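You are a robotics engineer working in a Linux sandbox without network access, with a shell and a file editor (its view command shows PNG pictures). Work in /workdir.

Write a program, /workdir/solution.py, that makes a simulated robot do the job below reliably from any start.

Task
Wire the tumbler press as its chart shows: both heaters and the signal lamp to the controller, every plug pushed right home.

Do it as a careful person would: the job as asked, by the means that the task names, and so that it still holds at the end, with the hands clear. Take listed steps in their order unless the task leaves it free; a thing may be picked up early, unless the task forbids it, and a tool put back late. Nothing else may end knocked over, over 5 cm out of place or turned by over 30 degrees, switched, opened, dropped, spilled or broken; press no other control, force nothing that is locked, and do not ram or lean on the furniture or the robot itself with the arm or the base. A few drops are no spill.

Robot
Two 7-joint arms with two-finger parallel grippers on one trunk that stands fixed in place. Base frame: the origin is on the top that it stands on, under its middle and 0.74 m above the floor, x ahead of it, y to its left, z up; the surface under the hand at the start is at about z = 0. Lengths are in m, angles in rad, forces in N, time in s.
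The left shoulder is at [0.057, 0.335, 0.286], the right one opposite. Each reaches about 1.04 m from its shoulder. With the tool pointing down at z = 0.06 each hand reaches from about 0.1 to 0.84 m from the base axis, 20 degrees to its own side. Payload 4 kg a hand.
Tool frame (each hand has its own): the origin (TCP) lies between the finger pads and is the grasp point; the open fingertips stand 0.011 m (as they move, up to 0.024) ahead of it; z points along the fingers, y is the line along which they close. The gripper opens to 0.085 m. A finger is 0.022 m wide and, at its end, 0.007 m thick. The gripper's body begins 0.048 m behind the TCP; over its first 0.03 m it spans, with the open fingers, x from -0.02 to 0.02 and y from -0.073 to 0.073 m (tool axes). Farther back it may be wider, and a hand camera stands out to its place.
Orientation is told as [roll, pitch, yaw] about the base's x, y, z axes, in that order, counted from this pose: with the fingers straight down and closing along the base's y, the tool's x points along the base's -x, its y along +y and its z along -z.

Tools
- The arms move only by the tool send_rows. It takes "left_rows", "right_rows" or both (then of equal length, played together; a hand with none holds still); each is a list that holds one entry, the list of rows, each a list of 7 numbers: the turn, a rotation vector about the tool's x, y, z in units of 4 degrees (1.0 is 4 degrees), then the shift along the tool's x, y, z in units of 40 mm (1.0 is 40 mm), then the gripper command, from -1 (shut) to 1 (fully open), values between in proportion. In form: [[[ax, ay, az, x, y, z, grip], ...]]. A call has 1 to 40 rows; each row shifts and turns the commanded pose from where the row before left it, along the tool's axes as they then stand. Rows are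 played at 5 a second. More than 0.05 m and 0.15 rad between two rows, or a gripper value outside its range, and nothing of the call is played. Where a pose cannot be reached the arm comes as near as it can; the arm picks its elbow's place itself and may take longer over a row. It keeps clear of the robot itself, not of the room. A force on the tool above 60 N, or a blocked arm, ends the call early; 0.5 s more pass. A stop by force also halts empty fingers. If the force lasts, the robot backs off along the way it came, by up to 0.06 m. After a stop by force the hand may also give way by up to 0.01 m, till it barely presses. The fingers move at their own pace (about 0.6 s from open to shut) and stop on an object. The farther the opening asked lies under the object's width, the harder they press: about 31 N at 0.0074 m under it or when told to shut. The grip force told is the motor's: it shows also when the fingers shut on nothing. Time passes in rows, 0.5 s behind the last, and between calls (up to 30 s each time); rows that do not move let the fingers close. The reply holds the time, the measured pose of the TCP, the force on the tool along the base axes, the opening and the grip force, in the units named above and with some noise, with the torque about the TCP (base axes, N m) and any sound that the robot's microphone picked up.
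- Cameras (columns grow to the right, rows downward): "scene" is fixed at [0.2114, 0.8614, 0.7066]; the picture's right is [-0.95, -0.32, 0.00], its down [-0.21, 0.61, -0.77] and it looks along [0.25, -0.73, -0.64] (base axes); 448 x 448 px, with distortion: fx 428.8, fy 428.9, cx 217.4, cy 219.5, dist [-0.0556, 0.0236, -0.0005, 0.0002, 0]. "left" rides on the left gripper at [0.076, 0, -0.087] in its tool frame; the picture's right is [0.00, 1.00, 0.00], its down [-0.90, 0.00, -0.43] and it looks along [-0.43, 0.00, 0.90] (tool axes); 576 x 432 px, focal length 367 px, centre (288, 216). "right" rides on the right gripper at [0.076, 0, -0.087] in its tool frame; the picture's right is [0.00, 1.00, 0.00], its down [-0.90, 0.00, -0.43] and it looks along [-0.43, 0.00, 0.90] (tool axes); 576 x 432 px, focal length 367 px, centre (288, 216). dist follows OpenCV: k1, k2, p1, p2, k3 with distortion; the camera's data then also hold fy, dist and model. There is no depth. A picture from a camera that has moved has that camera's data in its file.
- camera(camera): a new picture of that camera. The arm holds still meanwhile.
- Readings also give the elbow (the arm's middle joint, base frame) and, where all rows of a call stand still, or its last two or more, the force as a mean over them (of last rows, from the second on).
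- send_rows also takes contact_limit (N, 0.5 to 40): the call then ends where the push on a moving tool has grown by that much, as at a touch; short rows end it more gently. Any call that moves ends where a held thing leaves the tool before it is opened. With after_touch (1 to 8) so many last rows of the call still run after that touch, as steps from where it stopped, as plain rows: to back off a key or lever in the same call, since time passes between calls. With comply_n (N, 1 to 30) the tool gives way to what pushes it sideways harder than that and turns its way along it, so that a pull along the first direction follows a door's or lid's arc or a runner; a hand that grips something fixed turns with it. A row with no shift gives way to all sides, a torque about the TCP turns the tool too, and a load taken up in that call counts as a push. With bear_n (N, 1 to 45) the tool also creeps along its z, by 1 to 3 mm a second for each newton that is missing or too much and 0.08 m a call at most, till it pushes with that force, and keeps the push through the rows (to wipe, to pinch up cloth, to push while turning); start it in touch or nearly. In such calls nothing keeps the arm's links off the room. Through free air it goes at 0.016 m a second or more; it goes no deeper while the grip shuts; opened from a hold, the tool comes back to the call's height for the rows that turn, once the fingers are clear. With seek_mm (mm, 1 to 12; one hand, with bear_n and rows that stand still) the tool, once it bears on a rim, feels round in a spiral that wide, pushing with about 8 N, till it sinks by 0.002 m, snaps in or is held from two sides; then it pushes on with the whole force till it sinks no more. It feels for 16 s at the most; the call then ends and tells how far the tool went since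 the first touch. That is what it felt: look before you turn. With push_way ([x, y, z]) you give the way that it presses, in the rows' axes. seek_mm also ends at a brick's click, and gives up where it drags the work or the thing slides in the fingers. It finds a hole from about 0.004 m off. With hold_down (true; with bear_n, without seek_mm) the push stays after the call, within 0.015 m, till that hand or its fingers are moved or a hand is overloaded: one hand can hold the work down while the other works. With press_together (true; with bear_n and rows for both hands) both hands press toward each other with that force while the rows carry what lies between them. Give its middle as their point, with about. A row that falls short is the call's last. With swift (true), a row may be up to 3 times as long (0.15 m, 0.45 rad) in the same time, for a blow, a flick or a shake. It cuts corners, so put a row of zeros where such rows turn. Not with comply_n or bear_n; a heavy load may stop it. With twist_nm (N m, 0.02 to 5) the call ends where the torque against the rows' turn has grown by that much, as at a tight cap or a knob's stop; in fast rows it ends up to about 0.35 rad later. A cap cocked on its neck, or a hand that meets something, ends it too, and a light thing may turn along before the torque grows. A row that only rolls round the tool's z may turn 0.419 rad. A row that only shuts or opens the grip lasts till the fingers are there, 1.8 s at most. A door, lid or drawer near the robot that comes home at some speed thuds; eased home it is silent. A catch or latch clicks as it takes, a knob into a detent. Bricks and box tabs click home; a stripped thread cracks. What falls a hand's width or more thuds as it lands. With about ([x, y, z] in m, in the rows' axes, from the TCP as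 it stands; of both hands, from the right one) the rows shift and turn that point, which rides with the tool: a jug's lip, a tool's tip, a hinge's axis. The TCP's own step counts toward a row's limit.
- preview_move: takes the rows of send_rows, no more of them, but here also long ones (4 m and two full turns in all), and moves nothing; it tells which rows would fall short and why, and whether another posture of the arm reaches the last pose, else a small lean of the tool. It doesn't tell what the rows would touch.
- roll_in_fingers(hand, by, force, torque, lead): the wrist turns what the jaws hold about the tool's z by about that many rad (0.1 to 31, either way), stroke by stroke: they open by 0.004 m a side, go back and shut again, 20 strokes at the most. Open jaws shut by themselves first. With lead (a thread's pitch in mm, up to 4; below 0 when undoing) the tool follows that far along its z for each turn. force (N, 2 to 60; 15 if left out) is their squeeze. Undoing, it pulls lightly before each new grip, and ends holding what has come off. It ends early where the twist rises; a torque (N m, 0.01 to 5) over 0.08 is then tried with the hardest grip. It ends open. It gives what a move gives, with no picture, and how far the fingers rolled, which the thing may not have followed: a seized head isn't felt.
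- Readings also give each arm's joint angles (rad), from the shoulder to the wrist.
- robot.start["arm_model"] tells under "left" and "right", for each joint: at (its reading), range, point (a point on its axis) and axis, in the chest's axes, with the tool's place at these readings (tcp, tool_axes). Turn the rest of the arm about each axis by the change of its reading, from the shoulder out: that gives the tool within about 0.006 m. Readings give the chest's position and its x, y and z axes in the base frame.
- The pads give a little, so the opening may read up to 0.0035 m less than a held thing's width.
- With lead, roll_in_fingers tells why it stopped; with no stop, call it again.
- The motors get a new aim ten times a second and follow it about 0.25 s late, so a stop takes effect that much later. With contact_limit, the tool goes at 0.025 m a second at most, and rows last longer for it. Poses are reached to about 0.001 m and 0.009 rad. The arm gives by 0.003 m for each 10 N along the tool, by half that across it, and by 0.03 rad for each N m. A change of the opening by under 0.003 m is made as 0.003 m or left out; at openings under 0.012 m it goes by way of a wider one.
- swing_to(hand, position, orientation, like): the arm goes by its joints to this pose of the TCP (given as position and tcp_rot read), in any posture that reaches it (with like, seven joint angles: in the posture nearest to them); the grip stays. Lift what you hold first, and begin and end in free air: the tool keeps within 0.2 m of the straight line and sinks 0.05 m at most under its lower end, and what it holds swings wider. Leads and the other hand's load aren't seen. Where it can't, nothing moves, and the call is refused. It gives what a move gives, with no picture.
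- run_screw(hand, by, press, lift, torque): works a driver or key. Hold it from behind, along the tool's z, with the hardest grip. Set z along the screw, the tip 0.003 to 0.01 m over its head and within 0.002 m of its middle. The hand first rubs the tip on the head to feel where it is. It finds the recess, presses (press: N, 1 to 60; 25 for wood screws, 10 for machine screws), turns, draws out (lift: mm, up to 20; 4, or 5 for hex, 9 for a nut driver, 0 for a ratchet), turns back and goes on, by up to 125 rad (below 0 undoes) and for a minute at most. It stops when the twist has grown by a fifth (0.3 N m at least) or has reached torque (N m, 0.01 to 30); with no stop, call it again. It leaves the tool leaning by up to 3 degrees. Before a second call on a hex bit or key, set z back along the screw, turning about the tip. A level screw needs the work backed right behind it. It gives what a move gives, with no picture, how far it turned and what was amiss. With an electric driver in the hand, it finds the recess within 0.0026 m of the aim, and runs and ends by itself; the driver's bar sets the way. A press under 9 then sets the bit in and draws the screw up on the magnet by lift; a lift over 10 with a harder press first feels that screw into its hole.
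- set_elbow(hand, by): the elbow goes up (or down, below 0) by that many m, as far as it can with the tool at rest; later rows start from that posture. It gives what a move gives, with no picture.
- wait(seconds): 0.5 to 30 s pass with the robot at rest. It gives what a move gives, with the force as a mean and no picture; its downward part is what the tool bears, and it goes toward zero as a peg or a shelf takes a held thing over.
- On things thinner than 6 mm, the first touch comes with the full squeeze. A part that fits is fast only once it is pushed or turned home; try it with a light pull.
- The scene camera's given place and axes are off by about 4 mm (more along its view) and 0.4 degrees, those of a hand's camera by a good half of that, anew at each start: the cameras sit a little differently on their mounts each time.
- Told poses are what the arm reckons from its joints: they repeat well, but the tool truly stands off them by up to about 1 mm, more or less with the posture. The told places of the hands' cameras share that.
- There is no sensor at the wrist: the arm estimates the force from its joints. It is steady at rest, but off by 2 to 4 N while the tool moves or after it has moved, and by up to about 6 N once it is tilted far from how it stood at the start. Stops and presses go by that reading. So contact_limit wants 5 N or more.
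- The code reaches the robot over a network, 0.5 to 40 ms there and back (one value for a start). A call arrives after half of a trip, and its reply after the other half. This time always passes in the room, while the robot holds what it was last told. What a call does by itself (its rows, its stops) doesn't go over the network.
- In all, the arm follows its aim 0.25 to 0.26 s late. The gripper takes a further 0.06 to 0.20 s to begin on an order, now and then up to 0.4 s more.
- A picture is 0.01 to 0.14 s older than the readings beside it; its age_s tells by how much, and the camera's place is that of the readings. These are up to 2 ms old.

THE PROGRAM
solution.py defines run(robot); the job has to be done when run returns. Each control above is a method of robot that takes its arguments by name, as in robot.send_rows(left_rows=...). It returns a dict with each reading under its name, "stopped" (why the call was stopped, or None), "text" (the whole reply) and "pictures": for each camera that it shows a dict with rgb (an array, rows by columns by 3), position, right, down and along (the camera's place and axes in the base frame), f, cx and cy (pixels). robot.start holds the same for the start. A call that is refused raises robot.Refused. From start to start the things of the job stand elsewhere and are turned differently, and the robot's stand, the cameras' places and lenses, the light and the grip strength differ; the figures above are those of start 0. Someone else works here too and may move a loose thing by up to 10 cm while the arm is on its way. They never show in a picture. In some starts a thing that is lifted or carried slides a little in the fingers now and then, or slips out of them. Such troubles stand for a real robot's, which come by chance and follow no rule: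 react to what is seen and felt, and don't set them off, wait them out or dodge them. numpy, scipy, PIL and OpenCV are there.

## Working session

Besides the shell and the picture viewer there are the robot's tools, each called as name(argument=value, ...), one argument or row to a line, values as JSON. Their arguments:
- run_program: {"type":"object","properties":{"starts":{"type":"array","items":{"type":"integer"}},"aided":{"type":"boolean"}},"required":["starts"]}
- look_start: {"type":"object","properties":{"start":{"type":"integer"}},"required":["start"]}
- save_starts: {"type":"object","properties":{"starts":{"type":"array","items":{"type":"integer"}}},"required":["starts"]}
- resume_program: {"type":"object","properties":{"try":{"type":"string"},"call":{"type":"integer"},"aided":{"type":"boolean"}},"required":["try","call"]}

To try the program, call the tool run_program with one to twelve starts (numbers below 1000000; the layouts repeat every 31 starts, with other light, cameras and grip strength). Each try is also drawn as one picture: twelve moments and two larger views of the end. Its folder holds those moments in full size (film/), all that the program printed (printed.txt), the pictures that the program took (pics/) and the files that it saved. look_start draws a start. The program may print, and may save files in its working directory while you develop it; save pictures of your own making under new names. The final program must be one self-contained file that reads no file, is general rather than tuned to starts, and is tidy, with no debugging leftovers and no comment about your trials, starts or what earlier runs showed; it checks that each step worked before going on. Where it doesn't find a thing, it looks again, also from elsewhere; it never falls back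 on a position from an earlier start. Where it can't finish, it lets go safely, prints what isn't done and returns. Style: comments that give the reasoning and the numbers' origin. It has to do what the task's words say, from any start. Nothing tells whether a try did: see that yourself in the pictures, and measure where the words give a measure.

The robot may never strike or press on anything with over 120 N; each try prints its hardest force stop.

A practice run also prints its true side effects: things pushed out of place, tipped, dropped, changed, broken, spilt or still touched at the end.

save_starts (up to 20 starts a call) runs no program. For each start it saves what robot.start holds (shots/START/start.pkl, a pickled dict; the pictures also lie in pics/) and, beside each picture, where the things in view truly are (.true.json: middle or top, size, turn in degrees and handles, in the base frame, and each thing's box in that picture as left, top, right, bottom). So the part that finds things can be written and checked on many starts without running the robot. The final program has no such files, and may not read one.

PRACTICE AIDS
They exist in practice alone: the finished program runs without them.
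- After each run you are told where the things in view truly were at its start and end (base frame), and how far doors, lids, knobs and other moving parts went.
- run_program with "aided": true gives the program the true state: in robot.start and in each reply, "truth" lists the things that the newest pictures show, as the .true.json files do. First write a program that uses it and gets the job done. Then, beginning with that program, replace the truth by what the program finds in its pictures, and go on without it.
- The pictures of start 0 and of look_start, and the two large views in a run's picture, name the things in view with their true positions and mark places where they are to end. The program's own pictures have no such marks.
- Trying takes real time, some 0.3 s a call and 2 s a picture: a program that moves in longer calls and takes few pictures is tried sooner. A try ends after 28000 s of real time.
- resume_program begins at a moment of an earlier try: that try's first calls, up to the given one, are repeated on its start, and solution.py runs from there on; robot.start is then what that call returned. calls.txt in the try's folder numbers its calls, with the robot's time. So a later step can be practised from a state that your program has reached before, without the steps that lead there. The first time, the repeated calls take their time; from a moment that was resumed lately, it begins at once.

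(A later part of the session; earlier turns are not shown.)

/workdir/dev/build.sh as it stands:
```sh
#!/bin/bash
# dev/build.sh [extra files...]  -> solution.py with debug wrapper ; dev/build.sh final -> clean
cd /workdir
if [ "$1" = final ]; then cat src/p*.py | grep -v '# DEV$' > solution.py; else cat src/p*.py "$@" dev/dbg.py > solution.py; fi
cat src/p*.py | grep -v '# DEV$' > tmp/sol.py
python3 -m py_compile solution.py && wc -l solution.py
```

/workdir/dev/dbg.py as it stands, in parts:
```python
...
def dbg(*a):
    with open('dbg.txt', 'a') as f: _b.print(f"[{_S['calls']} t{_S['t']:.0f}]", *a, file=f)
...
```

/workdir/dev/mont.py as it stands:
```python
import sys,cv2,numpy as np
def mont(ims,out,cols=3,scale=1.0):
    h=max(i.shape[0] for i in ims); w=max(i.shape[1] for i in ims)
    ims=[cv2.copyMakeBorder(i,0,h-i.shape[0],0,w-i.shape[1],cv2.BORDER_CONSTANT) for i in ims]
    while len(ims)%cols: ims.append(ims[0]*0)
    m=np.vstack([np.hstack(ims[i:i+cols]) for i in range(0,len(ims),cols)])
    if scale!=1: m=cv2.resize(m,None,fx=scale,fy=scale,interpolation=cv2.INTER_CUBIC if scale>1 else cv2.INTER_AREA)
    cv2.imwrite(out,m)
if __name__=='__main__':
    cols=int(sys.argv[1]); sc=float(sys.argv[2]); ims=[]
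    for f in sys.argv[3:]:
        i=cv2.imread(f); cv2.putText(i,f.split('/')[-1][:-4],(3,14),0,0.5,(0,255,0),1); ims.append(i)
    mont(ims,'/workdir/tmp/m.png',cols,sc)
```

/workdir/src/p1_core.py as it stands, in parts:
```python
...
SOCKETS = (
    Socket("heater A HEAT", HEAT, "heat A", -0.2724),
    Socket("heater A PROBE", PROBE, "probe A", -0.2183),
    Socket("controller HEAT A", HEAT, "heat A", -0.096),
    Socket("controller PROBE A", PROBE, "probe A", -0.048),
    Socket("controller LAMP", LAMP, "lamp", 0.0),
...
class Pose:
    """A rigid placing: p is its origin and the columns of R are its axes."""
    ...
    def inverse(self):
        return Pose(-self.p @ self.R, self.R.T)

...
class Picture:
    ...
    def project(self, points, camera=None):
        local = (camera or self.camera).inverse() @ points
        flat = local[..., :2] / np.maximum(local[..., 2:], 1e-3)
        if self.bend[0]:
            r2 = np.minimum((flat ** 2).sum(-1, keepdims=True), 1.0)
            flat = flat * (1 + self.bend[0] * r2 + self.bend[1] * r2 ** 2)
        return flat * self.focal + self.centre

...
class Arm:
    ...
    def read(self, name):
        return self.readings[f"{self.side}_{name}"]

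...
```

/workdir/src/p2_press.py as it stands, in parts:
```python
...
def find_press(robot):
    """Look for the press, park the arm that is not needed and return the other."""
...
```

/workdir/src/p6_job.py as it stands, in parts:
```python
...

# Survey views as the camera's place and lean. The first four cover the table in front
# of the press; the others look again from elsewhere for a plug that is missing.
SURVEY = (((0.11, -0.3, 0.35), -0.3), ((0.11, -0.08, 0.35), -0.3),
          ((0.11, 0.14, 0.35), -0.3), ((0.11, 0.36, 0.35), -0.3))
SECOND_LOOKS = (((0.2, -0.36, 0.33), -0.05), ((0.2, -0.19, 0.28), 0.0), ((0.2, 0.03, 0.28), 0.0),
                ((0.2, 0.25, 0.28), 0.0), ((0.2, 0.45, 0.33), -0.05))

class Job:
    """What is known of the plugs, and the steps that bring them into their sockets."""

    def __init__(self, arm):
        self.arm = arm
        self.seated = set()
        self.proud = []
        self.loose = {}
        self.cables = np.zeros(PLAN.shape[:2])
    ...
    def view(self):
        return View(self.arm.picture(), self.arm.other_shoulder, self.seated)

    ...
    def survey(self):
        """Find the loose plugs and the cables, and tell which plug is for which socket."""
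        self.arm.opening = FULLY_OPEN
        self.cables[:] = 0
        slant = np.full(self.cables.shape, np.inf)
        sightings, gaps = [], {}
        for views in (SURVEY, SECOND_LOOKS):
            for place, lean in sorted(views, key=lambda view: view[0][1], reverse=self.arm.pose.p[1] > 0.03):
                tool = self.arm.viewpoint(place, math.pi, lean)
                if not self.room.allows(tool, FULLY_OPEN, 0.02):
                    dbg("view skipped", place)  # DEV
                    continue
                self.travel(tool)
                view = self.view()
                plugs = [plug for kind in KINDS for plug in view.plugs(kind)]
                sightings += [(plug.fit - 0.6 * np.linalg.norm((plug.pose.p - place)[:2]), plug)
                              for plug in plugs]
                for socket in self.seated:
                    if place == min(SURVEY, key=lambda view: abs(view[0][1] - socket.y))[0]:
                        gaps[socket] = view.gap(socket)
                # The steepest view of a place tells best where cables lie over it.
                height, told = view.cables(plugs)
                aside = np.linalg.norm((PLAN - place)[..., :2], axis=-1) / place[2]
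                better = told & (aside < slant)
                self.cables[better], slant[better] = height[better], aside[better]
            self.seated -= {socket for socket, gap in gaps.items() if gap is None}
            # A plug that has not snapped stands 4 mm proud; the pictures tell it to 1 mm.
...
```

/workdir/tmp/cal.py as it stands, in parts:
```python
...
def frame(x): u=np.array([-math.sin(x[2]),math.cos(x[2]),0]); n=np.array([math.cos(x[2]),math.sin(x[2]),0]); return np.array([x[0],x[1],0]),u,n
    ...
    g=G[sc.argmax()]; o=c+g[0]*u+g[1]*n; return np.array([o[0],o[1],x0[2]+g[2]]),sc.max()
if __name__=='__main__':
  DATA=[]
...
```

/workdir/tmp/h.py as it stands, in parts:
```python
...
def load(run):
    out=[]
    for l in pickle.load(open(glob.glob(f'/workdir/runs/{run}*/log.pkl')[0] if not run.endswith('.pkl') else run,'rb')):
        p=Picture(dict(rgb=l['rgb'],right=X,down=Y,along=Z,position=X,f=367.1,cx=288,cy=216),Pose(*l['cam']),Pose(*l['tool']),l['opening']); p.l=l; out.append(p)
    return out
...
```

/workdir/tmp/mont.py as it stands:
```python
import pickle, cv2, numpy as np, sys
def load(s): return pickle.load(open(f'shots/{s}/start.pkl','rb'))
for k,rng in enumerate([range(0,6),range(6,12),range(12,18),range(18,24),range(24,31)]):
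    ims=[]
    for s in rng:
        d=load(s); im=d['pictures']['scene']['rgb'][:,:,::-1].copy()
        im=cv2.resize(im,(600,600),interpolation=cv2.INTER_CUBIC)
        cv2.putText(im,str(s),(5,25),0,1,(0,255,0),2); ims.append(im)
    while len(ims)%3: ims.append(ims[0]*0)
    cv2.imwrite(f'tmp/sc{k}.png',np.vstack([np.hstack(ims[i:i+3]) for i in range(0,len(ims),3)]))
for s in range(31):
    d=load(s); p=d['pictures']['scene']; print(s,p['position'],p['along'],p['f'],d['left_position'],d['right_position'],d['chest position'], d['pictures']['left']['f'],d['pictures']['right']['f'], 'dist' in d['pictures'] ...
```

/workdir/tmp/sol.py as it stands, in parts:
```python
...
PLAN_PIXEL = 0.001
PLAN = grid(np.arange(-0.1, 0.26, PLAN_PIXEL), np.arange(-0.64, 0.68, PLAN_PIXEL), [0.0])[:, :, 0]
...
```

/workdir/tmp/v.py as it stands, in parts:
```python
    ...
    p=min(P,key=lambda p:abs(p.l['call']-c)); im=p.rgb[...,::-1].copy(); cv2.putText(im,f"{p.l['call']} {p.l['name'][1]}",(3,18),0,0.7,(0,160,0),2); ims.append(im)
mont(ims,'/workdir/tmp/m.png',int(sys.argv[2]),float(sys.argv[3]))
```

run_program(
  starts=[5,11],
  aided=true,
)

```text
start 5: the program ran to its end; ended at 106 s after 43 calls; force stops 0; side effects: none; picture: runs/017_start5/film.png
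truly, at the start (base frame, m): heater lead middle [0.592, -0.26, 0.004]; heater plug middle [0.696, -0.415, 0.008], turned -146.0 degrees; heater plug middle [0.488, -0.105, 0.008], turned 34.0 degrees; probe lead middle [0.63, -0.161, 0.003]; probe plug middle [0.77, -0.288, 0.006], turned -133.0 degrees; probe plug middle [0.491, -0.032, 0.006], turned 47.0 degrees; lamp lead middle [0.471, 0.106, 0.003]; lamp plug middle [0.602, -0.026, 0.006], turned -135.0 degrees; lamp plug middle [0.34, 0.239, 0.006], turned 45.0 degrees; heater lead middle [0.274, 0.04, 0.004]; heater plug middle [0.411, -0.088, 0.008], turned -134.0 degrees; heater plug middle [0.13, 0.161, 0.008], turned 53.0 degrees; probe lead middle [0.234, 0.118, 0.003]; probe plug middle [0.324, -0.015, 0.006], turned -175.0 degrees; probe plug middle [0.099, 0.232, 0.006], turned 40.0 degrees
truly, at the end (base frame, m): heater lead middle [0.592, -0.26, 0.004]; heater plug middle [0.696, -0.415, 0.008], turned -146.0 degrees; heater plug middle [0.488, -0.105, 0.008], turned 34.0 degrees; probe lead middle [0.63, -0.161, 0.003]; probe plug middle [0.77, -0.288, 0.006], turned -133.0 degrees; probe plug middle [0.491, -0.032, 0.006], turned 47.0 degrees; lamp lead middle [0.471, 0.106, 0.003]; lamp plug middle [0.602, -0.026, 0.006], turned -135.0 degrees; lamp plug middle [0.34, 0.239, 0.006], turned 45.0 degrees; heater lead middle [0.274, 0.04, 0.004]; heater plug middle [0.411, -0.088, 0.008], turned -134.0 degrees; probe lead middle [0.234, 0.118, 0.003]; probe plug middle [0.324, -0.015, 0.006], turned -175.0 degrees
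 | calls 43 t 105.5 cpu 5

start 11: the program ran to its end; ended at 110 s after 47 calls; force stops 0; side effects: none; picture: runs/017_start11/film.png
truly, at the start (base frame, m): heater lead middle [0.277, -0.11, 0.004]; heater plug middle [0.12, -0.212, 0.008], turned 123.0 degrees; heater plug middle [0.433, -0.008, 0.008], turned -57.0 degrees; probe lead middle [0.145, -0.165, 0.003]; probe plug middle [0.001, -0.289, 0.006], turned 127.0 degrees; probe plug middle [0.283, -0.035, 0.006], turned -48.0 degrees; lamp lead middle [0.496, -0.049, 0.003]; lamp plug middle [0.349, -0.164, 0.006], turned 128.0 degrees; lamp plug middle [0.643, 0.066, 0.006], turned -52.0 degrees; heater lead middle [0.591, 0.083, 0.004]; heater plug middle [0.451, -0.038, 0.008], turned 126.0 degrees; heater plug middle [0.723, 0.215, 0.008], turned -44.0 degrees; probe lead middle [0.614, 0.208, 0.003]; probe plug middle [0.501, 0.056, 0.007], turned 143.0 degrees; probe plug middle [0.726, 0.36, 0.007], turned -37.0 degrees
truly, at the end (base frame, m): heater lead middle [0.277, -0.11, 0.004]; heater plug middle [0.12, -0.212, 0.008], turned 123.0 degrees; heater plug middle [0.433, -0.008, 0.008], turned -57.0 degrees; probe lead middle [0.145, -0.165, 0.003]; probe plug middle [0.001, -0.289, 0.006], turned 127.0 degrees; probe plug middle [0.283, -0.035, 0.006], turned -48.0 degrees; lamp lead middle [0.496, -0.049, 0.003]; lamp plug middle [0.349, -0.164, 0.006], turned 128.0 degrees; lamp plug middle [0.643, 0.066, 0.006], turned -52.0 degrees; heater lead middle [0.591, 0.083, 0.004]; heater plug middle [0.451, -0.038, 0.008], turned 126.0 degrees; heater plug middle [0.723, 0.215, 0.008], turned -44.0 degrees; probe lead middle [0.614, 0.208, 0.003]; probe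 plug middle [0.501, 0.056, 0.007], turned 143.0 degrees; probe plug middle [0.726, 0.36, 0.007], turned -37.0 degrees
 | calls 47 t 109.8 cpu 7
```

```bash
cd /workdir && dev/d 017_start5 170 | grep -v plugs; dev/d 017_start11 170 | grep -v plugs
```

```text
[18 t29] shoulders [-0.3929 0.0974 0.286] [0.0804 0.5716 0.286] [0.4039 -0.1264 0.] 0.7844075614745417
[18 t29] found [1.058 0.833 -0.054 1.194 -0.106 1.436 -0.412] [-0.0867 0.1776 0.5691]
[26 t40] surveyed [0.021 0.593 0.138 1.295 -0.342 1.08 0.998] [-0.2202 -0.068 0.634]
[27 t45] hA- [-0.103 0.955 -0.017 1.094 0.11 1.035 2.19] [-0.1742 -0.1702 0.529]
[28 t49] seat [0.038 1.126 0.162 0.829 -0.298 1.536 0.923] [-0.1118 -0.1633 0.466]
[29 t54] hA+ [0.778 0.759 0.599 1.684 -0.632 0.93 -0.878] [-0.0958 0.0907 0.589]
[30 t58] seat [0.518 0.747 0.215 1.628 -0.138 0.873 0.524] [-0.112 0.0177 0.594]
[30 t58] none controller HEAT B
[30 t58] none heater B HEAT
[31 t62] pA- [0.054 1.143 -0.152 0.682 0.227 1.26 2.234] [-0.1063 -0.1602 0.4609]
[32 t66] seat [0.656 0.817 0.473 1.634 0.033 0.681 0.412] [-0.0818 0.0536 0.572]
[33 t71] pA+ [0.878 0.833 0.609 1.515 -0.632 1.033 -0.81] [-0.0747 0.1219 0.566]
[34 t75] seat [0.67 0.726 0.309 1.689 -0.23 0.86 0.518] [-0.1087 0.0608 0.5991]
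[35 t78] pB- [1.108 0.864 0.145 1.433 0.096 1.297 0.642] [-0.0819 0.1951 0.5579]
[36 t81] seat [0.93 0.941 0.298 1.312 -0.204 1.396 0.185] [-0.0487 0.1423 0.5321]
[37 t86] pB+ [1.758 0.808 0.597 1.588 -0.789 0.876 -1.682] [-0.2094 0.3492 0.5741]
[38 t90] seat [1.419 0.86 0.281 1.393 -0.332 1.117 -0.257] [-0.1257 0.2844 0.5591]
[39 t94] lp- [0.55 0.937 -0.04 1.134 0.152 1.052 1.747] [-0.0592 0.0143 0.5348]
[40 t98] seat [0.777 0.705 0.312 1.738 -0.236 0.833 0.426] [-0.1129 0.0906 0.605]
[41 t102] lp+ [1.333 1.009 0.632 1.115 -0.684 1.187 -1.491] [-0.0783 0.2796 0.507]
[42 t106] seat [1.178 0.707 0.302 1.73 -0.279 0.852 0.047] [-0.1312 0.1996 0.605]
[43 t106] dict_keys(['stopped', 'text', 'taken', 'truth', 'pictures'])
[18 t33] shoulders [-0.392 0.0516 0.286] [0.0823 -0.4216 0.286] [0.2973 0.0211 0.] -0.7864785503597591
[18 t33] found [0.04 1.026 -0.913 1.11 0.782 1.688 0.033] [-0.13 0.2986 0.508]
[24 t41] view skipped (0.11, -0.3, 0.35)
[24 t41] view skipped (0.2, -0.36, 0.33)
[32 t53] surveyed [-0.124 1.023 -0.977 0.649 0.78 1.651 0.384] [-0.1738 0.3368 0.5099]
[32 t53] there is no free way for the hand
[33 t58] hA+ [0.201 1.07 -1.173 1.618 1.133 1.258 0.904] [-0.0859 0.2607 0.4929]
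[34 t62] seat [0.6 0.906 -0.843 1.665 0.71 1.016 -0.906] [-0.0654 0.1185 0.5491]
[35 t65] hB- [0.394 0.869 -0.532 1.44 0.367 0.958 -1.621] [-0.0937 0.1777 0.56]
[36 t69] seat [0.276 0.869 -0.846 1.756 0.738 0.977 -0.648] [-0.1121 0.2132 0.561]
[37 t73] hB+ [-0.11 1.258 -1.103 0.88 1.127 1.431 1.662] [-0.1441 0.3669 0.421]
[38 t77] seat [0.017 0.925 -0.789 1.679 1.134 1.141 -0.548] [-0.1518 0.2867 0.5428]
[38 t77] none controller PROBE A
[39 t82] pB- [0.122 0.869 -0.644 1.513 0.48 0.939 -1.792] [-0.1398 0.2522 0.56]
[40 t86] seat [0.106 0.951 -1.002 1.74 0.873 1.086 -0.654] [-0.1279 0.2696 0.535]
[41 t90] pB+ [-0.363 1.292 -1.23 0.942 1.248 1.466 1.679] [-0.2305 0.4217 0.408]
[42 t94] seat [-0.351 1.299 -1.178 1.04 0.801 1.56 0.246] [-0.2254 0.421 0.4049]
[43 t98] lp- [0.627 0.972 -0.717 1.325 0.56 1.04 -2.039] [-0.0462 0.1121 0.526]
[44 t102] seat [0.298 0.974 -1.038 1.735 0.885 1.101 -0.871] [-0.086 0.2195 0.5272]
[45 t106] lp+ [0.065 1.267 -1.243 1.058 1.25 1.464 1.419] [-0.0931 0.3214 0.4181]
[46 t110] seat [-0.101 1.023 -1.075 1.66 0.946 1.194 -0.468] [-0.168 0.3326 0.51]
[47 t110] dict_keys(['stopped', 'text', 'taken', 'truth', 'pictures'])
```

```bash
cd /workdir && python3 - <<'E'
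s=open('src/p6_job.py').read()
a=s.index("# Survey views as"); b=s.index("class Job:")
s=s[:a]+'''def survey_views(column):
    """Two rounds of views, as the camera's place and lean. The first covers the table in
    front of the press; the second looks again from farther out, for a missing plug."""
    low, high = (max(-0.33, column[1] + 0.165), 0.39) if column[1] < 0 else (-0.33, min(0.39, column[1] - 0.165))
    return ([((0.11, y, 0.35), -0.3) for y in np.linspace(low, high, 4)],
            [((0.21, y, 0.3), -0.05) for y in np.linspace(low, high, 5)])


'''+s[b:]
s=s.replace("for views in (SURVEY, SECOND_LOOKS):","for views in survey_views(self.arm.other_shoulder):")
s=s.replace("if place == min(SURVEY, key=lambda view: abs(view[0][1] - socket.y))[0]:","if place == min(views, key=lambda view: abs(view[0][1] - socket.y))[0]:")
open('src/p6_job.py','w').write(s)
E
cat > dev/x5.py <<'E'

def run(robot):
    arm=find_press(robot); job=Job(arm)
    dbg('shoulders',arm.shoulder,arm.other_shoulder,arm.frame.p,arm.frame.heading)
    job.survey()
E
dev/build.sh dev/x5.py
```

```text
1342 solution.py
```

run_program(
  starts=[1,2,3,4,6,7,8,9,10,12,13,14],
)

```text
start 1: the program ran to its end; ended at 42 s after 26 calls; force stops 0; side effects: none; picture: runs/018_start1/film.png
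truly, at the start (base frame, m): heater lead middle [0.553, -0.184, 0.004]; heater plug middle [0.675, -0.325, 0.008], turned -147.0 degrees; heater plug middle [0.401, -0.085, 0.008], turned 67.0 degrees; probe lead middle [0.605, -0.12, 0.003]; probe plug middle [0.727, -0.264, 0.006], turned -140.0 degrees; probe plug middle [0.484, 0.025, 0.007], turned 40.0 degrees; lamp lead middle [0.445, 0.059, 0.003]; lamp plug middle [0.585, -0.061, 0.008], turned -127.0 degrees; lamp plug middle [0.321, 0.199, 0.006], turned 35.0 degrees; heater lead middle [0.313, 0.059, 0.004]; heater plug middle [0.445, -0.072, 0.008], turned -135.0 degrees; heater plug middle [0.18, 0.191, 0.008], turned 45.0 degrees; probe lead middle [0.236, 0.075, 0.003]; probe plug middle [0.376, -0.051, 0.007], turned -132.0 degrees; probe plug middle [0.095, 0.202, 0.007], turned 48.0 degrees
truly, at the end (base frame, m): heater lead middle [0.553, -0.184, 0.004]; heater plug middle [0.675, -0.325, 0.008], turned -147.0 degrees; heater plug middle [0.401, -0.085, 0.008], turned 67.0 degrees; probe lead middle [0.605, -0.12, 0.003]; probe plug middle [0.727, -0.264, 0.006], turned -140.0 degrees; probe plug middle [0.484, 0.025, 0.007], turned 40.0 degrees; lamp lead middle [0.445, 0.059, 0.003]; lamp plug middle [0.585, -0.061, 0.008], turned -127.0 degrees; lamp plug middle [0.321, 0.199, 0.006], turned 35.0 degrees; heater lead middle [0.313, 0.059, 0.004]; heater plug middle [0.445, -0.072, 0.008], turned -135.0 degrees; heater plug middle [0.18, 0.191, 0.008], turned 45.0 degrees; probe lead middle [0.236, 0.075, 0.003]; probe plug middle [0.376, -0.051, 0.007], turned -132.0 degrees; probe plug middle [0.095, 0.202, 0.007], turned 48.0 degrees
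 | calls 26 t 42.0 cpu 5

start 2: the program ran to its end; ended at 42 s after 26 calls; force stops 0; side effects: none; picture: runs/018_start2/film.png
truly, at the start (base frame, m): heater lead middle [0.65, -0.193, 0.006]; heater plug middle [0.779, -0.33, 0.008], turned -141.0 degrees; heater plug middle [0.507, -0.072, 0.008], turned 50.0 degrees; probe lead middle [0.642, -0.189, 0.004]; probe plug middle [0.741, -0.353, 0.006], turned 34.0 degrees; probe plug middle [0.53, -0.034, 0.006], turned -135.0 degrees; lamp lead middle [0.51, 0.116, 0.003]; lamp plug middle [0.651, -0.006, 0.006], turned -131.0 degrees; lamp plug middle [0.369, 0.238, 0.006], turned 49.0 degrees; heater lead middle [0.275, 0.146, 0.004]; heater plug middle [0.422, 0.03, 0.008], turned -128.0 degrees; heater plug middle [0.129, 0.261, 0.008], turned 52.0 degrees; probe lead middle [0.349, 0.185, 0.003]; probe plug middle [0.473, 0.042, 0.007], turned -139.0 degrees; probe plug middle [0.225, 0.328, 0.007], turned 41.0 degrees
truly, at the end (base frame, m): heater lead middle [0.65, -0.193, 0.006]; heater plug middle [0.779, -0.33, 0.008], turned -141.0 degrees; heater plug middle [0.507, -0.072, 0.008], turned 50.0 degrees; probe lead middle [0.642, -0.189, 0.004]; probe plug middle [0.741, -0.353, 0.006], turned 34.0 degrees; probe plug middle [0.53, -0.034, 0.006], turned -135.0 degrees; lamp lead middle [0.51, 0.116, 0.003]; lamp plug middle [0.651, -0.006, 0.006], turned -131.0 degrees; lamp plug middle [0.369, 0.238, 0.006], turned 49.0 degrees; heater lead middle [0.275, 0.146, 0.004]; heater plug middle [0.422, 0.03, 0.008], turned -128.0 degrees; heater plug middle [0.129, 0.261, 0.008], turned 52.0 degrees; probe lead middle [0.349, 0.185, 0.003]; probe plug middle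 [0.473, 0.042, 0.007], turned -139.0 degrees; probe plug middle [0.225, 0.328, 0.007], turned 41.0 degrees
 | calls 26 t 41.7 cpu 5

start 3: the program ran to its end; ended at 42 s after 26 calls; force stops 0; side effects: none; picture: runs/018_start3/film.png
truly, at the start (base frame, m): heater lead middle [0.583, -0.174, 0.004]; heater plug middle [0.695, -0.324, 0.008], turned -144.0 degrees; heater plug middle [0.472, -0.024, 0.008], turned 36.0 degrees; probe lead middle [0.625, -0.284, 0.003]; probe plug middle [0.756, -0.42, 0.006], turned -136.0 degrees; probe plug middle [0.495, -0.147, 0.006], turned 44.0 degrees; lamp lead middle [0.554, -0.035, 0.003]; lamp plug middle [0.677, -0.175, 0.006], turned -139.0 degrees; lamp plug middle [0.432, 0.106, 0.006], turned 41.0 degrees; heater lead middle [0.234, 0.106, 0.004]; heater plug middle [0.369, -0.023, 0.008], turned -133.0 degrees; heater plug middle [0.098, 0.234, 0.008], turned 47.0 degrees; probe lead middle [0.292, 0.207, 0.003]; probe plug middle [0.418, 0.066, 0.007], turned -138.0 degrees; probe plug middle [0.166, 0.348, 0.007], turned 42.0 degrees
truly, at the end (base frame, m): heater lead middle [0.583, -0.174, 0.004]; heater plug middle [0.695, -0.324, 0.008], turned -144.0 degrees; heater plug middle [0.472, -0.024, 0.008], turned 36.0 degrees; probe lead middle [0.625, -0.284, 0.003]; probe plug middle [0.756, -0.42, 0.006], turned -136.0 degrees; probe plug middle [0.495, -0.147, 0.006], turned 44.0 degrees; lamp lead middle [0.554, -0.035, 0.003]; lamp plug middle [0.677, -0.175, 0.006], turned -139.0 degrees; lamp plug middle [0.432, 0.106, 0.006], turned 41.0 degrees; heater lead middle [0.234, 0.106, 0.004]; heater plug middle [0.369, -0.023, 0.008], turned -133.0 degrees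; heater plug middle [0.098, 0.234, 0.008], turned 47.0 degrees; probe lead middle [0.292, 0.207, 0.003]; probe plug middle [0.418, 0.066, 0.007], turned -138.0 degrees; probe plug middle [0.166, 0.348, 0.007], turned 42.0 degrees
 | calls 26 t 42.3 cpu 5

start 4: the program ran to its end; ended at 42 s after 26 calls; force stops 0; side effects: none; picture: runs/018_start4/film.png
truly, at the start (base frame, m): heater lead middle [0.604, -0.185, 0.004]; heater plug middle [0.747, -0.305, 0.008], turned -130.0 degrees; heater plug middle [0.462, -0.064, 0.008], turned 50.0 degrees; probe lead middle [0.627, -0.084, 0.003]; probe plug middle [0.766, -0.212, 0.006], turned -133.0 degrees; probe plug middle [0.489, 0.045, 0.006], turned 47.0 degrees; lamp lead middle [0.485, 0.141, 0.003]; lamp plug middle [0.603, -0.003, 0.006], turned -141.0 degrees; lamp plug middle [0.367, 0.286, 0.006], turned 39.0 degrees; heater lead middle [0.289, 0.132, 0.004]; heater plug middle [0.418, -0.002, 0.008], turned -136.0 degrees; heater plug middle [0.159, 0.266, 0.008], turned 44.0 degrees; probe lead middle [0.313, 0.246, 0.003]; probe plug middle [0.416, 0.088, 0.007], turned -147.0 degrees; probe plug middle [0.21, 0.405, 0.007], turned 33.0 degrees
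truly, at the end (base frame, m): heater lead middle [0.604, -0.185, 0.004]; heater plug middle [0.747, -0.305, 0.008], turned -130.0 degrees; heater plug middle [0.462, -0.064, 0.008], turned 50.0 degrees; probe lead middle [0.627, -0.084, 0.003]; probe plug middle [0.766, -0.212, 0.006], turned -133.0 degrees; probe plug middle [0.489, 0.045, 0.006], turned 47.0 degrees; lamp lead middle [0.485, 0.141, 0.003]; lamp plug middle [0.603, -0.003, 0.006], turned -141.0 degrees; lamp plug middle [0.367, 0.286, 0.006], turned 39.0 degrees; heater lead middle [0.289, 0.132, 0.004]; heater plug middle [0.418, -0.002, 0.008], turned -136.0 degrees; heater plug middle [0.159, 0.266, 0.008], turned 44.0 degrees; probe lead middle [0.313, 0.246, 0.003]; probe plug middle [0.416, 0.088, 0.007], turned -147.0 degrees; probe plug middle [0.21, 0.405, 0.007], turned 33.0 degrees
 | calls 26 t 41.9 cpu 5

start 6: the program ran to its end; ended at 43 s after 26 calls; force stops 0; side effects: none; picture: runs/018_start6/film.png
truly, at the start (base frame, m): heater lead middle [0.621, -0.225, 0.004]; heater plug middle [0.788, -0.31, 0.008], turned -119.0 degrees; heater plug middle [0.449, -0.153, 0.008], turned 70.0 degrees; probe lead middle [0.505, -0.184, 0.003]; probe plug middle [0.638, -0.318, 0.006], turned -136.0 degrees; probe plug middle [0.373, -0.048, 0.006], turned 45.0 degrees; lamp lead middle [0.443, -0.002, 0.004]; lamp plug middle [0.579, -0.13, 0.006], turned -133.0 degrees; lamp plug middle [0.31, 0.13, 0.008], turned 44.0 degrees; heater lead middle [0.28, 0.174, 0.005]; heater plug middle [0.374, 0.013, 0.008], turned -150.0 degrees; heater plug middle [0.181, 0.332, 0.008], turned 31.0 degrees; probe lead middle [0.273, 0.126, 0.003]; probe plug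 middle [0.437, 0.035, 0.006], turned -126.0 degrees; probe plug middle [0.108, 0.215, 0.006], turned 61.0 degrees
truly, at the end (base frame, m): heater lead middle [0.621, -0.225, 0.004]; heater plug middle [0.788, -0.31, 0.008], turned -119.0 degrees; heater plug middle [0.449, -0.153, 0.008], turned 70.0 degrees; probe lead middle [0.505, -0.184, 0.003]; probe plug middle [0.638, -0.318, 0.006], turned -136.0 degrees; probe plug middle [0.373, -0.048, 0.006], turned 45.0 degrees; lamp lead middle [0.443, -0.002, 0.004]; lamp plug middle [0.579, -0.13, 0.006], turned -133.0 degrees; lamp plug middle [0.31, 0.13, 0.008], turned 44.0 degrees; heater lead middle [0.28, 0.174, 0.005]; heater plug middle [0.374, 0.013, 0.008], turned -150.0 degrees; heater plug middle [0.181, 0.332, 0.008], turned 31.0 degrees; probe lead middle [0.273, 0.126, 0.003]; probe plug middle [0.437, 0.035, 0.006], turned -126.0 degrees; probe plug middle [0.108, 0.215, 0.006], turned 61.0 degrees
 | calls 26 t 42.7 cpu 5

start 7: the program ran to its end; ended at 46 s after 26 calls; force stops 0; side effects: none; picture: runs/018_start7/film.png
truly, at the start (base frame, m): heater lead middle [0.578, -0.033, 0.004]; heater plug middle [0.715, -0.161, 0.008], turned -133.0 degrees; heater plug middle [0.442, 0.095, 0.008], turned 47.0 degrees; probe lead middle [0.668, -0.161, 0.003]; probe plug middle [0.808, -0.288, 0.006], turned -132.0 degrees; probe plug middle [0.528, -0.034, 0.006], turned 48.0 degrees; lamp lead middle [0.578, 0.027, 0.003]; lamp plug middle [0.713, -0.101, 0.006], turned -134.0 degrees; lamp plug middle [0.443, 0.156, 0.006], turned 46.0 degrees; heater lead middle [0.331, 0.184, 0.004]; heater plug middle [0.412, 0.016, 0.008], turned -154.0 degrees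; heater plug middle [0.249, 0.352, 0.008], turned 26.0 degrees; probe lead middle [0.447, 0.189, 0.003]; probe plug middle [0.588, 0.062, 0.007], turned -132.0 degrees; probe plug middle [0.307, 0.315, 0.007], turned 48.0 degrees; folded race shirt middle [0.308, -0.632, 0.052], turned -45.0 degrees
truly, at the end (base frame, m): heater lead middle [0.578, -0.033, 0.004]; heater plug middle [0.715, -0.161, 0.008], turned -133.0 degrees; heater plug middle [0.442, 0.095, 0.008], turned 47.0 degrees; probe lead middle [0.668, -0.161, 0.003]; probe plug middle [0.808, -0.288, 0.006], turned -132.0 degrees; probe plug middle [0.528, -0.034, 0.006], turned 48.0 degrees; lamp lead middle [0.578, 0.027, 0.003]; lamp plug middle [0.713, -0.101, 0.006], turned -134.0 degrees; lamp plug middle [0.443, 0.156, 0.006], turned 46.0 degrees; heater lead middle [0.331, 0.184, 0.004]; heater plug middle [0.412, 0.016, 0.008], turned -154.0 degrees; heater plug middle [0.249, 0.352, 0.008], turned 26.0 degrees; probe lead middle [0.447, 0.189, 0.003]; probe plug middle [0.588, 0.062, 0.007], turned -132.0 degrees; probe plug middle [0.307, 0.315, 0.007], turned 48.0 degrees
 | calls 26 t 45.7 cpu 5

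start 8: the program ran to its end; ended at 41 s after 26 calls; force stops 0; side effects: none; picture: runs/018_start8/film.png
truly, at the start (base frame, m): heater lead middle [0.627, -0.222, 0.004]; heater plug middle [0.758, -0.355, 0.008], turned -136.0 degrees; heater plug middle [0.497, -0.088, 0.008], turned 44.0 degrees; probe lead middle [0.7, -0.187, 0.003]; probe plug middle [0.84, -0.315, 0.006], turned -133.0 degrees; probe plug middle [0.562, -0.058, 0.006], turned 47.0 degrees; lamp lead middle [0.618, -0.019, 0.003]; lamp plug middle [0.745, -0.156, 0.006], turned -137.0 degrees; lamp plug middle [0.498, 0.125, 0.006], turned 37.0 degrees; heater lead middle [0.331, 0.11, 0.004]; heater plug middle [0.457, -0.028, 0.008], turned -138.0 degrees; heater plug middle [0.205, 0.248, 0.008], turned 42.0 degrees; probe lead middle [0.403, 0.18, 0.003]; probe plug middle [0.528, 0.039, 0.007], turned -135.0 degrees; probe plug middle [0.278, 0.322, 0.007], turned 42.0 degrees
truly, at the end (base frame, m): heater lead middle [0.627, -0.222, 0.004]; heater plug middle [0.758, -0.355, 0.008], turned -136.0 degrees; heater plug middle [0.497, -0.088, 0.008], turned 44.0 degrees; probe lead middle [0.7, -0.187, 0.003]; probe plug middle [0.84, -0.315, 0.006], turned -133.0 degrees; probe plug middle [0.562, -0.058, 0.006], turned 47.0 degrees; lamp lead middle [0.618, -0.019, 0.003]; lamp plug middle [0.745, -0.156, 0.006], turned -137.0 degrees; lamp plug middle [0.498, 0.125, 0.006], turned 37.0 degrees; heater lead middle [0.331, 0.11, 0.004]; heater plug middle [0.457, -0.028, 0.008], turned -138.0 degrees; heater plug middle [0.205, 0.248, 0.008], turned 42.0 degrees; probe lead middle [0.403, 0.18, 0.003]; probe plug middle [0.528, 0.039, 0.007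], turned -135.0 degrees; probe plug middle [0.278, 0.322, 0.007], turned 42.0 degrees
 | calls 26 t 41.0 cpu 5

start 9: the program ran to its end; ended at 42 s after 26 calls; force stops 0; side effects: none; picture: runs/018_start9/film.png
truly, at the start (base frame, m): heater lead middle [0.554, -0.224, 0.004]; heater plug middle [0.666, -0.373, 0.008], turned -143.0 degrees; heater plug middle [0.441, -0.075, 0.008], turned 37.0 degrees; probe lead middle [0.591, -0.117, 0.003]; probe plug middle [0.707, -0.265, 0.006], turned -142.0 degrees; probe plug middle [0.475, 0.033, 0.006], turned 38.0 degrees; lamp lead middle [0.516, 0.022, 0.003]; lamp plug middle [0.651, -0.107, 0.006], turned -134.0 degrees; lamp plug middle [0.381, 0.15, 0.006], turned 46.0 degrees; heater lead middle [0.257, 0.13, 0.005]; heater plug middle [0.376, -0.013, 0.008], turned -139.0 degrees; heater plug middle [0.135, 0.272, 0.008], turned 40.0 degrees; probe lead middle [0.298, 0.079, 0.003]; probe plug middle [0.458, -0.021, 0.007], turned -122.0 degrees; probe plug middle [0.138, 0.18, 0.007], turned 58.0 degrees
truly, at the end (base frame, m): heater lead middle [0.554, -0.224, 0.004]; heater plug middle [0.666, -0.373, 0.008], turned -143.0 degrees; heater plug middle [0.441, -0.075, 0.008], turned 37.0 degrees; probe lead middle [0.591, -0.117, 0.003]; probe plug middle [0.707, -0.265, 0.006], turned -142.0 degrees; probe plug middle [0.475, 0.033, 0.006], turned 38.0 degrees; lamp lead middle [0.516, 0.022, 0.003]; lamp plug middle [0.651, -0.107, 0.006], turned -134.0 degrees; lamp plug middle [0.381, 0.15, 0.006], turned 46.0 degrees; heater lead middle [0.257, 0.13, 0.005]; heater plug middle [0.376, -0.013, 0.008], turned -139.0 degrees; heater plug middle [0.135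, 0.272, 0.008], turned 40.0 degrees; probe lead middle [0.298, 0.079, 0.003]; probe plug middle [0.458, -0.021, 0.007], turned -122.0 degrees; probe plug middle [0.138, 0.18, 0.007], turned 58.0 degrees
 | calls 26 t 42.3 cpu 5

start 10: the program ran to its end; ended at 42 s after 26 calls; force stops 0; side effects: none; picture: runs/018_start10/film.png
truly, at the start (base frame, m): heater lead middle [0.556, -0.171, 0.004]; heater plug middle [0.661, -0.325, 0.008], turned -146.0 degrees; heater plug middle [0.451, -0.017, 0.008], turned 34.0 degrees; probe lead middle [0.663, -0.106, 0.003]; probe plug middle [0.786, -0.249, 0.006], turned -139.0 degrees; probe plug middle [0.54, 0.038, 0.006], turned 41.0 degrees; lamp lead middle [0.483, 0.071, 0.003]; lamp plug middle [0.618, -0.057, 0.006], turned -134.0 degrees; lamp plug middle [0.348, 0.2, 0.006], turned 46.0 degrees; heater lead middle [0.302, 0.03, 0.004]; heater plug middle [0.443, -0.093, 0.008], turned -131.0 degrees; heater plug middle [0.161, 0.152, 0.008], turned 49.0 degrees; probe lead middle [0.324, 0.17, 0.003]; probe plug middle [0.463, 0.043, 0.007], turned -132.0 degrees; probe plug middle [0.185, 0.298, 0.007], turned 48.0 degrees
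truly, at the end (base frame, m): heater lead middle [0.556, -0.171, 0.004]; heater plug middle [0.661, -0.325, 0.008], turned -146.0 degrees; heater plug middle [0.451, -0.017, 0.008], turned 34.0 degrees; probe lead middle [0.663, -0.106, 0.003]; probe plug middle [0.786, -0.249, 0.006], turned -139.0 degrees; probe plug middle [0.54, 0.038, 0.006], turned 41.0 degrees; lamp lead middle [0.483, 0.071, 0.003]; lamp plug middle [0.618, -0.057, 0.006], turned -134.0 degrees; lamp plug middle [0.348, 0.2, 0.006], turned 46.0 degrees; heater lead middle [0.302, 0.03, 0.004]; heater plug middle [0.443, -0.093, 0.008], turned -131.0 degrees; heater plug middle [0.161, 0.152, 0.008], turned 49.0 degrees; probe lead middle [0.324, 0.17, 0.003]; probe plug middle [0.463, 0.043, 0.007], turned -132.0 degrees; probe plug middle [0.185, 0.298, 0.007], turned 48.0 degrees
 | calls 26 t 41.8 cpu 5

start 12: the program ran to its end; ended at 45 s after 26 calls; force stops 0; side effects: none; picture: runs/018_start12/film.png
truly, at the start (base frame, m): heater lead middle [0.217, -0.108, 0.004]; heater plug middle [0.359, 0.012, 0.008], turned -50.0 degrees; probe lead middle [0.322, -0.154, 0.004]; probe plug middle [0.209, -0.305, 0.006], turned 142.0 degrees; probe plug middle [0.438, -0.004, 0.006], turned -43.0 degrees; lamp lead middle [0.444, -0.055, 0.003]; lamp plug middle [0.311, -0.181, 0.006], turned 141.0 degrees; lamp plug middle [0.584, 0.066, 0.006], turned -48.0 degrees; heater lead middle [0.543, 0.198, 0.004]; heater plug middle [0.423, 0.055, 0.008], turned 141.0 degrees; heater plug middle [0.677, 0.323, 0.008], turned -55.0 degrees; probe lead middle [0.644, 0.331, 0.003]; probe plug middle [0.511, 0.196, 0.007], turned 134.0 degrees; probe plug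 middle [0.774, 0.467, 0.007], turned -44.0 degrees
truly, at the end (base frame, m): heater lead middle [0.217, -0.108, 0.004]; heater plug middle [0.074, -0.229, 0.008], turned 130.0 degrees; heater plug middle [0.359, 0.012, 0.008], turned -50.0 degrees; probe lead middle [0.322, -0.154, 0.004]; probe plug middle [0.209, -0.305, 0.006], turned 142.0 degrees; probe plug middle [0.438, -0.004, 0.006], turned -43.0 degrees; lamp lead middle [0.444, -0.055, 0.003]; lamp plug middle [0.311, -0.181, 0.006], turned 141.0 degrees; lamp plug middle [0.584, 0.066, 0.006], turned -48.0 degrees; heater lead middle [0.543, 0.198, 0.004]; heater plug middle [0.423, 0.055, 0.008], turned 141.0 degrees; heater plug middle [0.677, 0.323, 0.008], turned -55.0 degrees; probe lead middle [0.644, 0.331, 0.003]; probe plug middle [0.511, 0.196, 0.007], turned 134.0 degrees; probe plug middle [0.774, 0.467, 0.007], turned -44.0 degrees
 | calls 26 t 44.5 cpu 5

start 13: the program ran to its end; ended at 43 s after 26 calls; force stops 0; side effects: none; picture: runs/018_start13/film.png
truly, at the start (base frame, m): heater lead middle [0.512, -0.175, 0.004]; heater plug middle [0.661, -0.287, 0.008], turned -126.0 degrees; heater plug middle [0.368, -0.054, 0.008], turned 47.0 degrees; probe lead middle [0.629, -0.284, 0.003]; probe plug middle [0.758, -0.422, 0.006], turned -137.0 degrees; probe plug middle [0.501, -0.145, 0.006], turned 43.0 degrees; lamp lead middle [0.48, 0.02, 0.003]; lamp plug middle [0.639, -0.077, 0.006], turned -121.0 degrees; lamp plug middle [0.321, 0.117, 0.006], turned 59.0 degrees; heater lead middle [0.275, 0.089, 0.004]; heater plug middle [0.418, -0.031, 0.008], turned -130.0 degrees; heater plug middle [0.132, 0.209, 0.008], turned 50.0 degrees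; probe lead middle [0.418, 0.123, 0.003]; probe plug middle [0.57, 0.011, 0.007], turned -126.0 degrees; probe plug middle [0.265, 0.235, 0.007], turned 54.0 degrees
truly, at the end (base frame, m): heater lead middle [0.512, -0.175, 0.004]; heater plug middle [0.661, -0.287, 0.008], turned -126.0 degrees; heater plug middle [0.368, -0.054, 0.008], turned 47.0 degrees; probe lead middle [0.629, -0.284, 0.003]; probe plug middle [0.758, -0.422, 0.006], turned -137.0 degrees; probe plug middle [0.501, -0.145, 0.006], turned 43.0 degrees; lamp lead middle [0.48, 0.02, 0.003]; lamp plug middle [0.639, -0.077, 0.006], turned -121.0 degrees; lamp plug middle [0.321, 0.117, 0.006], turned 59.0 degrees; heater lead middle [0.275, 0.089, 0.004]; heater plug middle [0.418, -0.031, 0.008], turned -130.0 degrees; heater plug middle [0.132, 0.209, 0.008], turned 50.0 degrees; probe lead middle [0.418, 0.123, 0.003]; probe plug middle [0.57, 0.011, 0.007], turned -126.0 degrees; probe plug middle [0.265, 0.235, 0.007], turned 54.0 degrees
 | calls 26 t 43.0 cpu 5

start 14: the program ran to its end; ended at 44 s after 26 calls; force stops 0; side effects: none; picture: runs/018_start14/film.png
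truly, at the start (base frame, m): heater lead middle [0.291, -0.188, 0.004]; heater plug middle [0.226, -0.36, 0.008], turned 167.0 degrees; heater plug middle [0.395, -0.032, 0.008], turned -40.0 degrees; probe lead middle [0.22, -0.23, 0.003]; probe plug middle [0.112, -0.385, 0.006], turned 149.0 degrees; probe plug middle [0.327, -0.075, 0.006], turned -38.0 degrees; lamp lead middle [0.464, -0.152, 0.003]; lamp plug middle [0.348, -0.298, 0.006], turned 141.0 degrees; lamp plug middle [0.58, -0.006, 0.006], turned -39.0 degrees; heater lead middle [0.586, 0.059, 0.004]; heater plug middle [0.434, -0.05, 0.008], turned 126.0 degrees; heater plug middle [0.737, 0.167, 0.008], turned -54.0 degrees; probe lead middle [0.664, 0.225, 0.003]; probe plug middle [0.568, 0.063, 0.007], turned 149.0 degrees; probe plug middle [0.76, 0.388, 0.007], turned -31.0 degrees
truly, at the end (base frame, m): heater lead middle [0.291, -0.188, 0.004]; heater plug middle [0.226, -0.36, 0.008], turned 167.0 degrees; heater plug middle [0.395, -0.032, 0.008], turned -40.0 degrees; probe lead middle [0.22, -0.23, 0.003]; probe plug middle [0.112, -0.385, 0.006], turned 149.0 degrees; probe plug middle [0.327, -0.075, 0.006], turned -38.0 degrees; lamp lead middle [0.464, -0.152, 0.003]; lamp plug middle [0.348, -0.298, 0.006], turned 141.0 degrees; lamp plug middle [0.58, -0.006, 0.006], turned -39.0 degrees; heater lead middle [0.586, 0.059, 0.004]; heater plug middle [0.434, -0.05, 0.008], turned 126.0 degrees; heater plug middle [0.737, 0.167, 0.008], turned -54.0 degrees; probe lead middle [0.664, 0.225, 0.003]; probe plug middle [0.568, 0.063, 0.007], turned 149.0 degrees; probe plug middle [0.76, 0.388, 0.007], turned -31.0 degrees
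 | calls 26 t 44.3 cpu 5
```

```bash
cd /workdir; cat > tmp/mos.py <<'E'
from h import *
def column(p):
    fr=Pose(*p.l['frame']); return fr.inverse()@[0.057,-0.335 if p.l['side']=='left' else 0.335,0.286]
def surveys(run):
    P=load(run); out=[]; last=-9
    for p in P:
        if p.l['name'][1]=='survey':
            if p.l['call']-last>4: out.append([])
            out[-1].append(p); last=p.l['call']
    return out
def mosaic(ps):
    im=np.zeros((*PLAN.shape[:2],3),np.uint8); sl=np.full(PLAN.shape[:2],9.)
    for p in ps:
        px=p.project(PLAN+0.003*Z).astype(np.float32); a=np.linalg.norm((PLAN-p.camera.p)[...,:2],axis=-1)/p.camera.p[2]
        ok=(a<sl)&(px[...,0]>0)&(px[...,0]<575)&(px[...,1]>0)&(px[...,1]<431)
        im[ok]=cv2.remap(p.rgb[...,::-1].copy(),px,None,1)[ok]; sl[ok]=a[ok]
    for s in SOCKETS: cv2.circle(im,cell([0,s.y]),4,dict(heat=(0,0,255),probe=(0,255,255),lamp=(255,255,255))[s.kind.name],-1)
    return im
def cell(p): return tuple(int(round(v)) for v in ((p[1]-PLAN[0,0,1])/PLAN_PIXEL,(p[0]-PLAN[0,0,0])/PLAN_PIXEL))
def crop(im): return im[80:,100:-90]
if __name__=='__main__':
    ims=[]
    for r in sys.argv[1:]:
        im=crop(mosaic(surveys(r+'/../'+r)[0][:4])).copy(); cv2.putText(im,r,(3,22),0,0.8,(0,160,0),2); ims.append(im)
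    mont(ims,'/workdir/tmp/m.png',2,0.68)
E
sed -i "s#glob.glob(f'/workdir/runs/{run}\*/log.pkl')\[0\]#sorted(glob.glob(f'/workdir/runs/{run}/log.pkl')+glob.glob(f'/workdir/runs/{run}_*/log.pkl'))[0]#" tmp/h.py; sed -i "s#surveys(r+'/../'+r)#surveys(r)#" tmp/mos.py
cd tmp && python3 mos.py 018_start{1,2,3,4,6,7,8,9,10,12,13,14} 017_start5 017_start11; cd ..; for r in runs/018*; do echo $r $(grep -o 'EXTRA.*\|MISSING.*' $r/dbg.txt); done
```

```text
runs/018_start1
runs/018_start10
runs/018_start12
runs/018_start13
runs/018_start14
runs/018_start2
runs/018_start3
runs/018_start4
runs/018_start6
runs/018_start7
runs/018_start8
runs/018_start9
```

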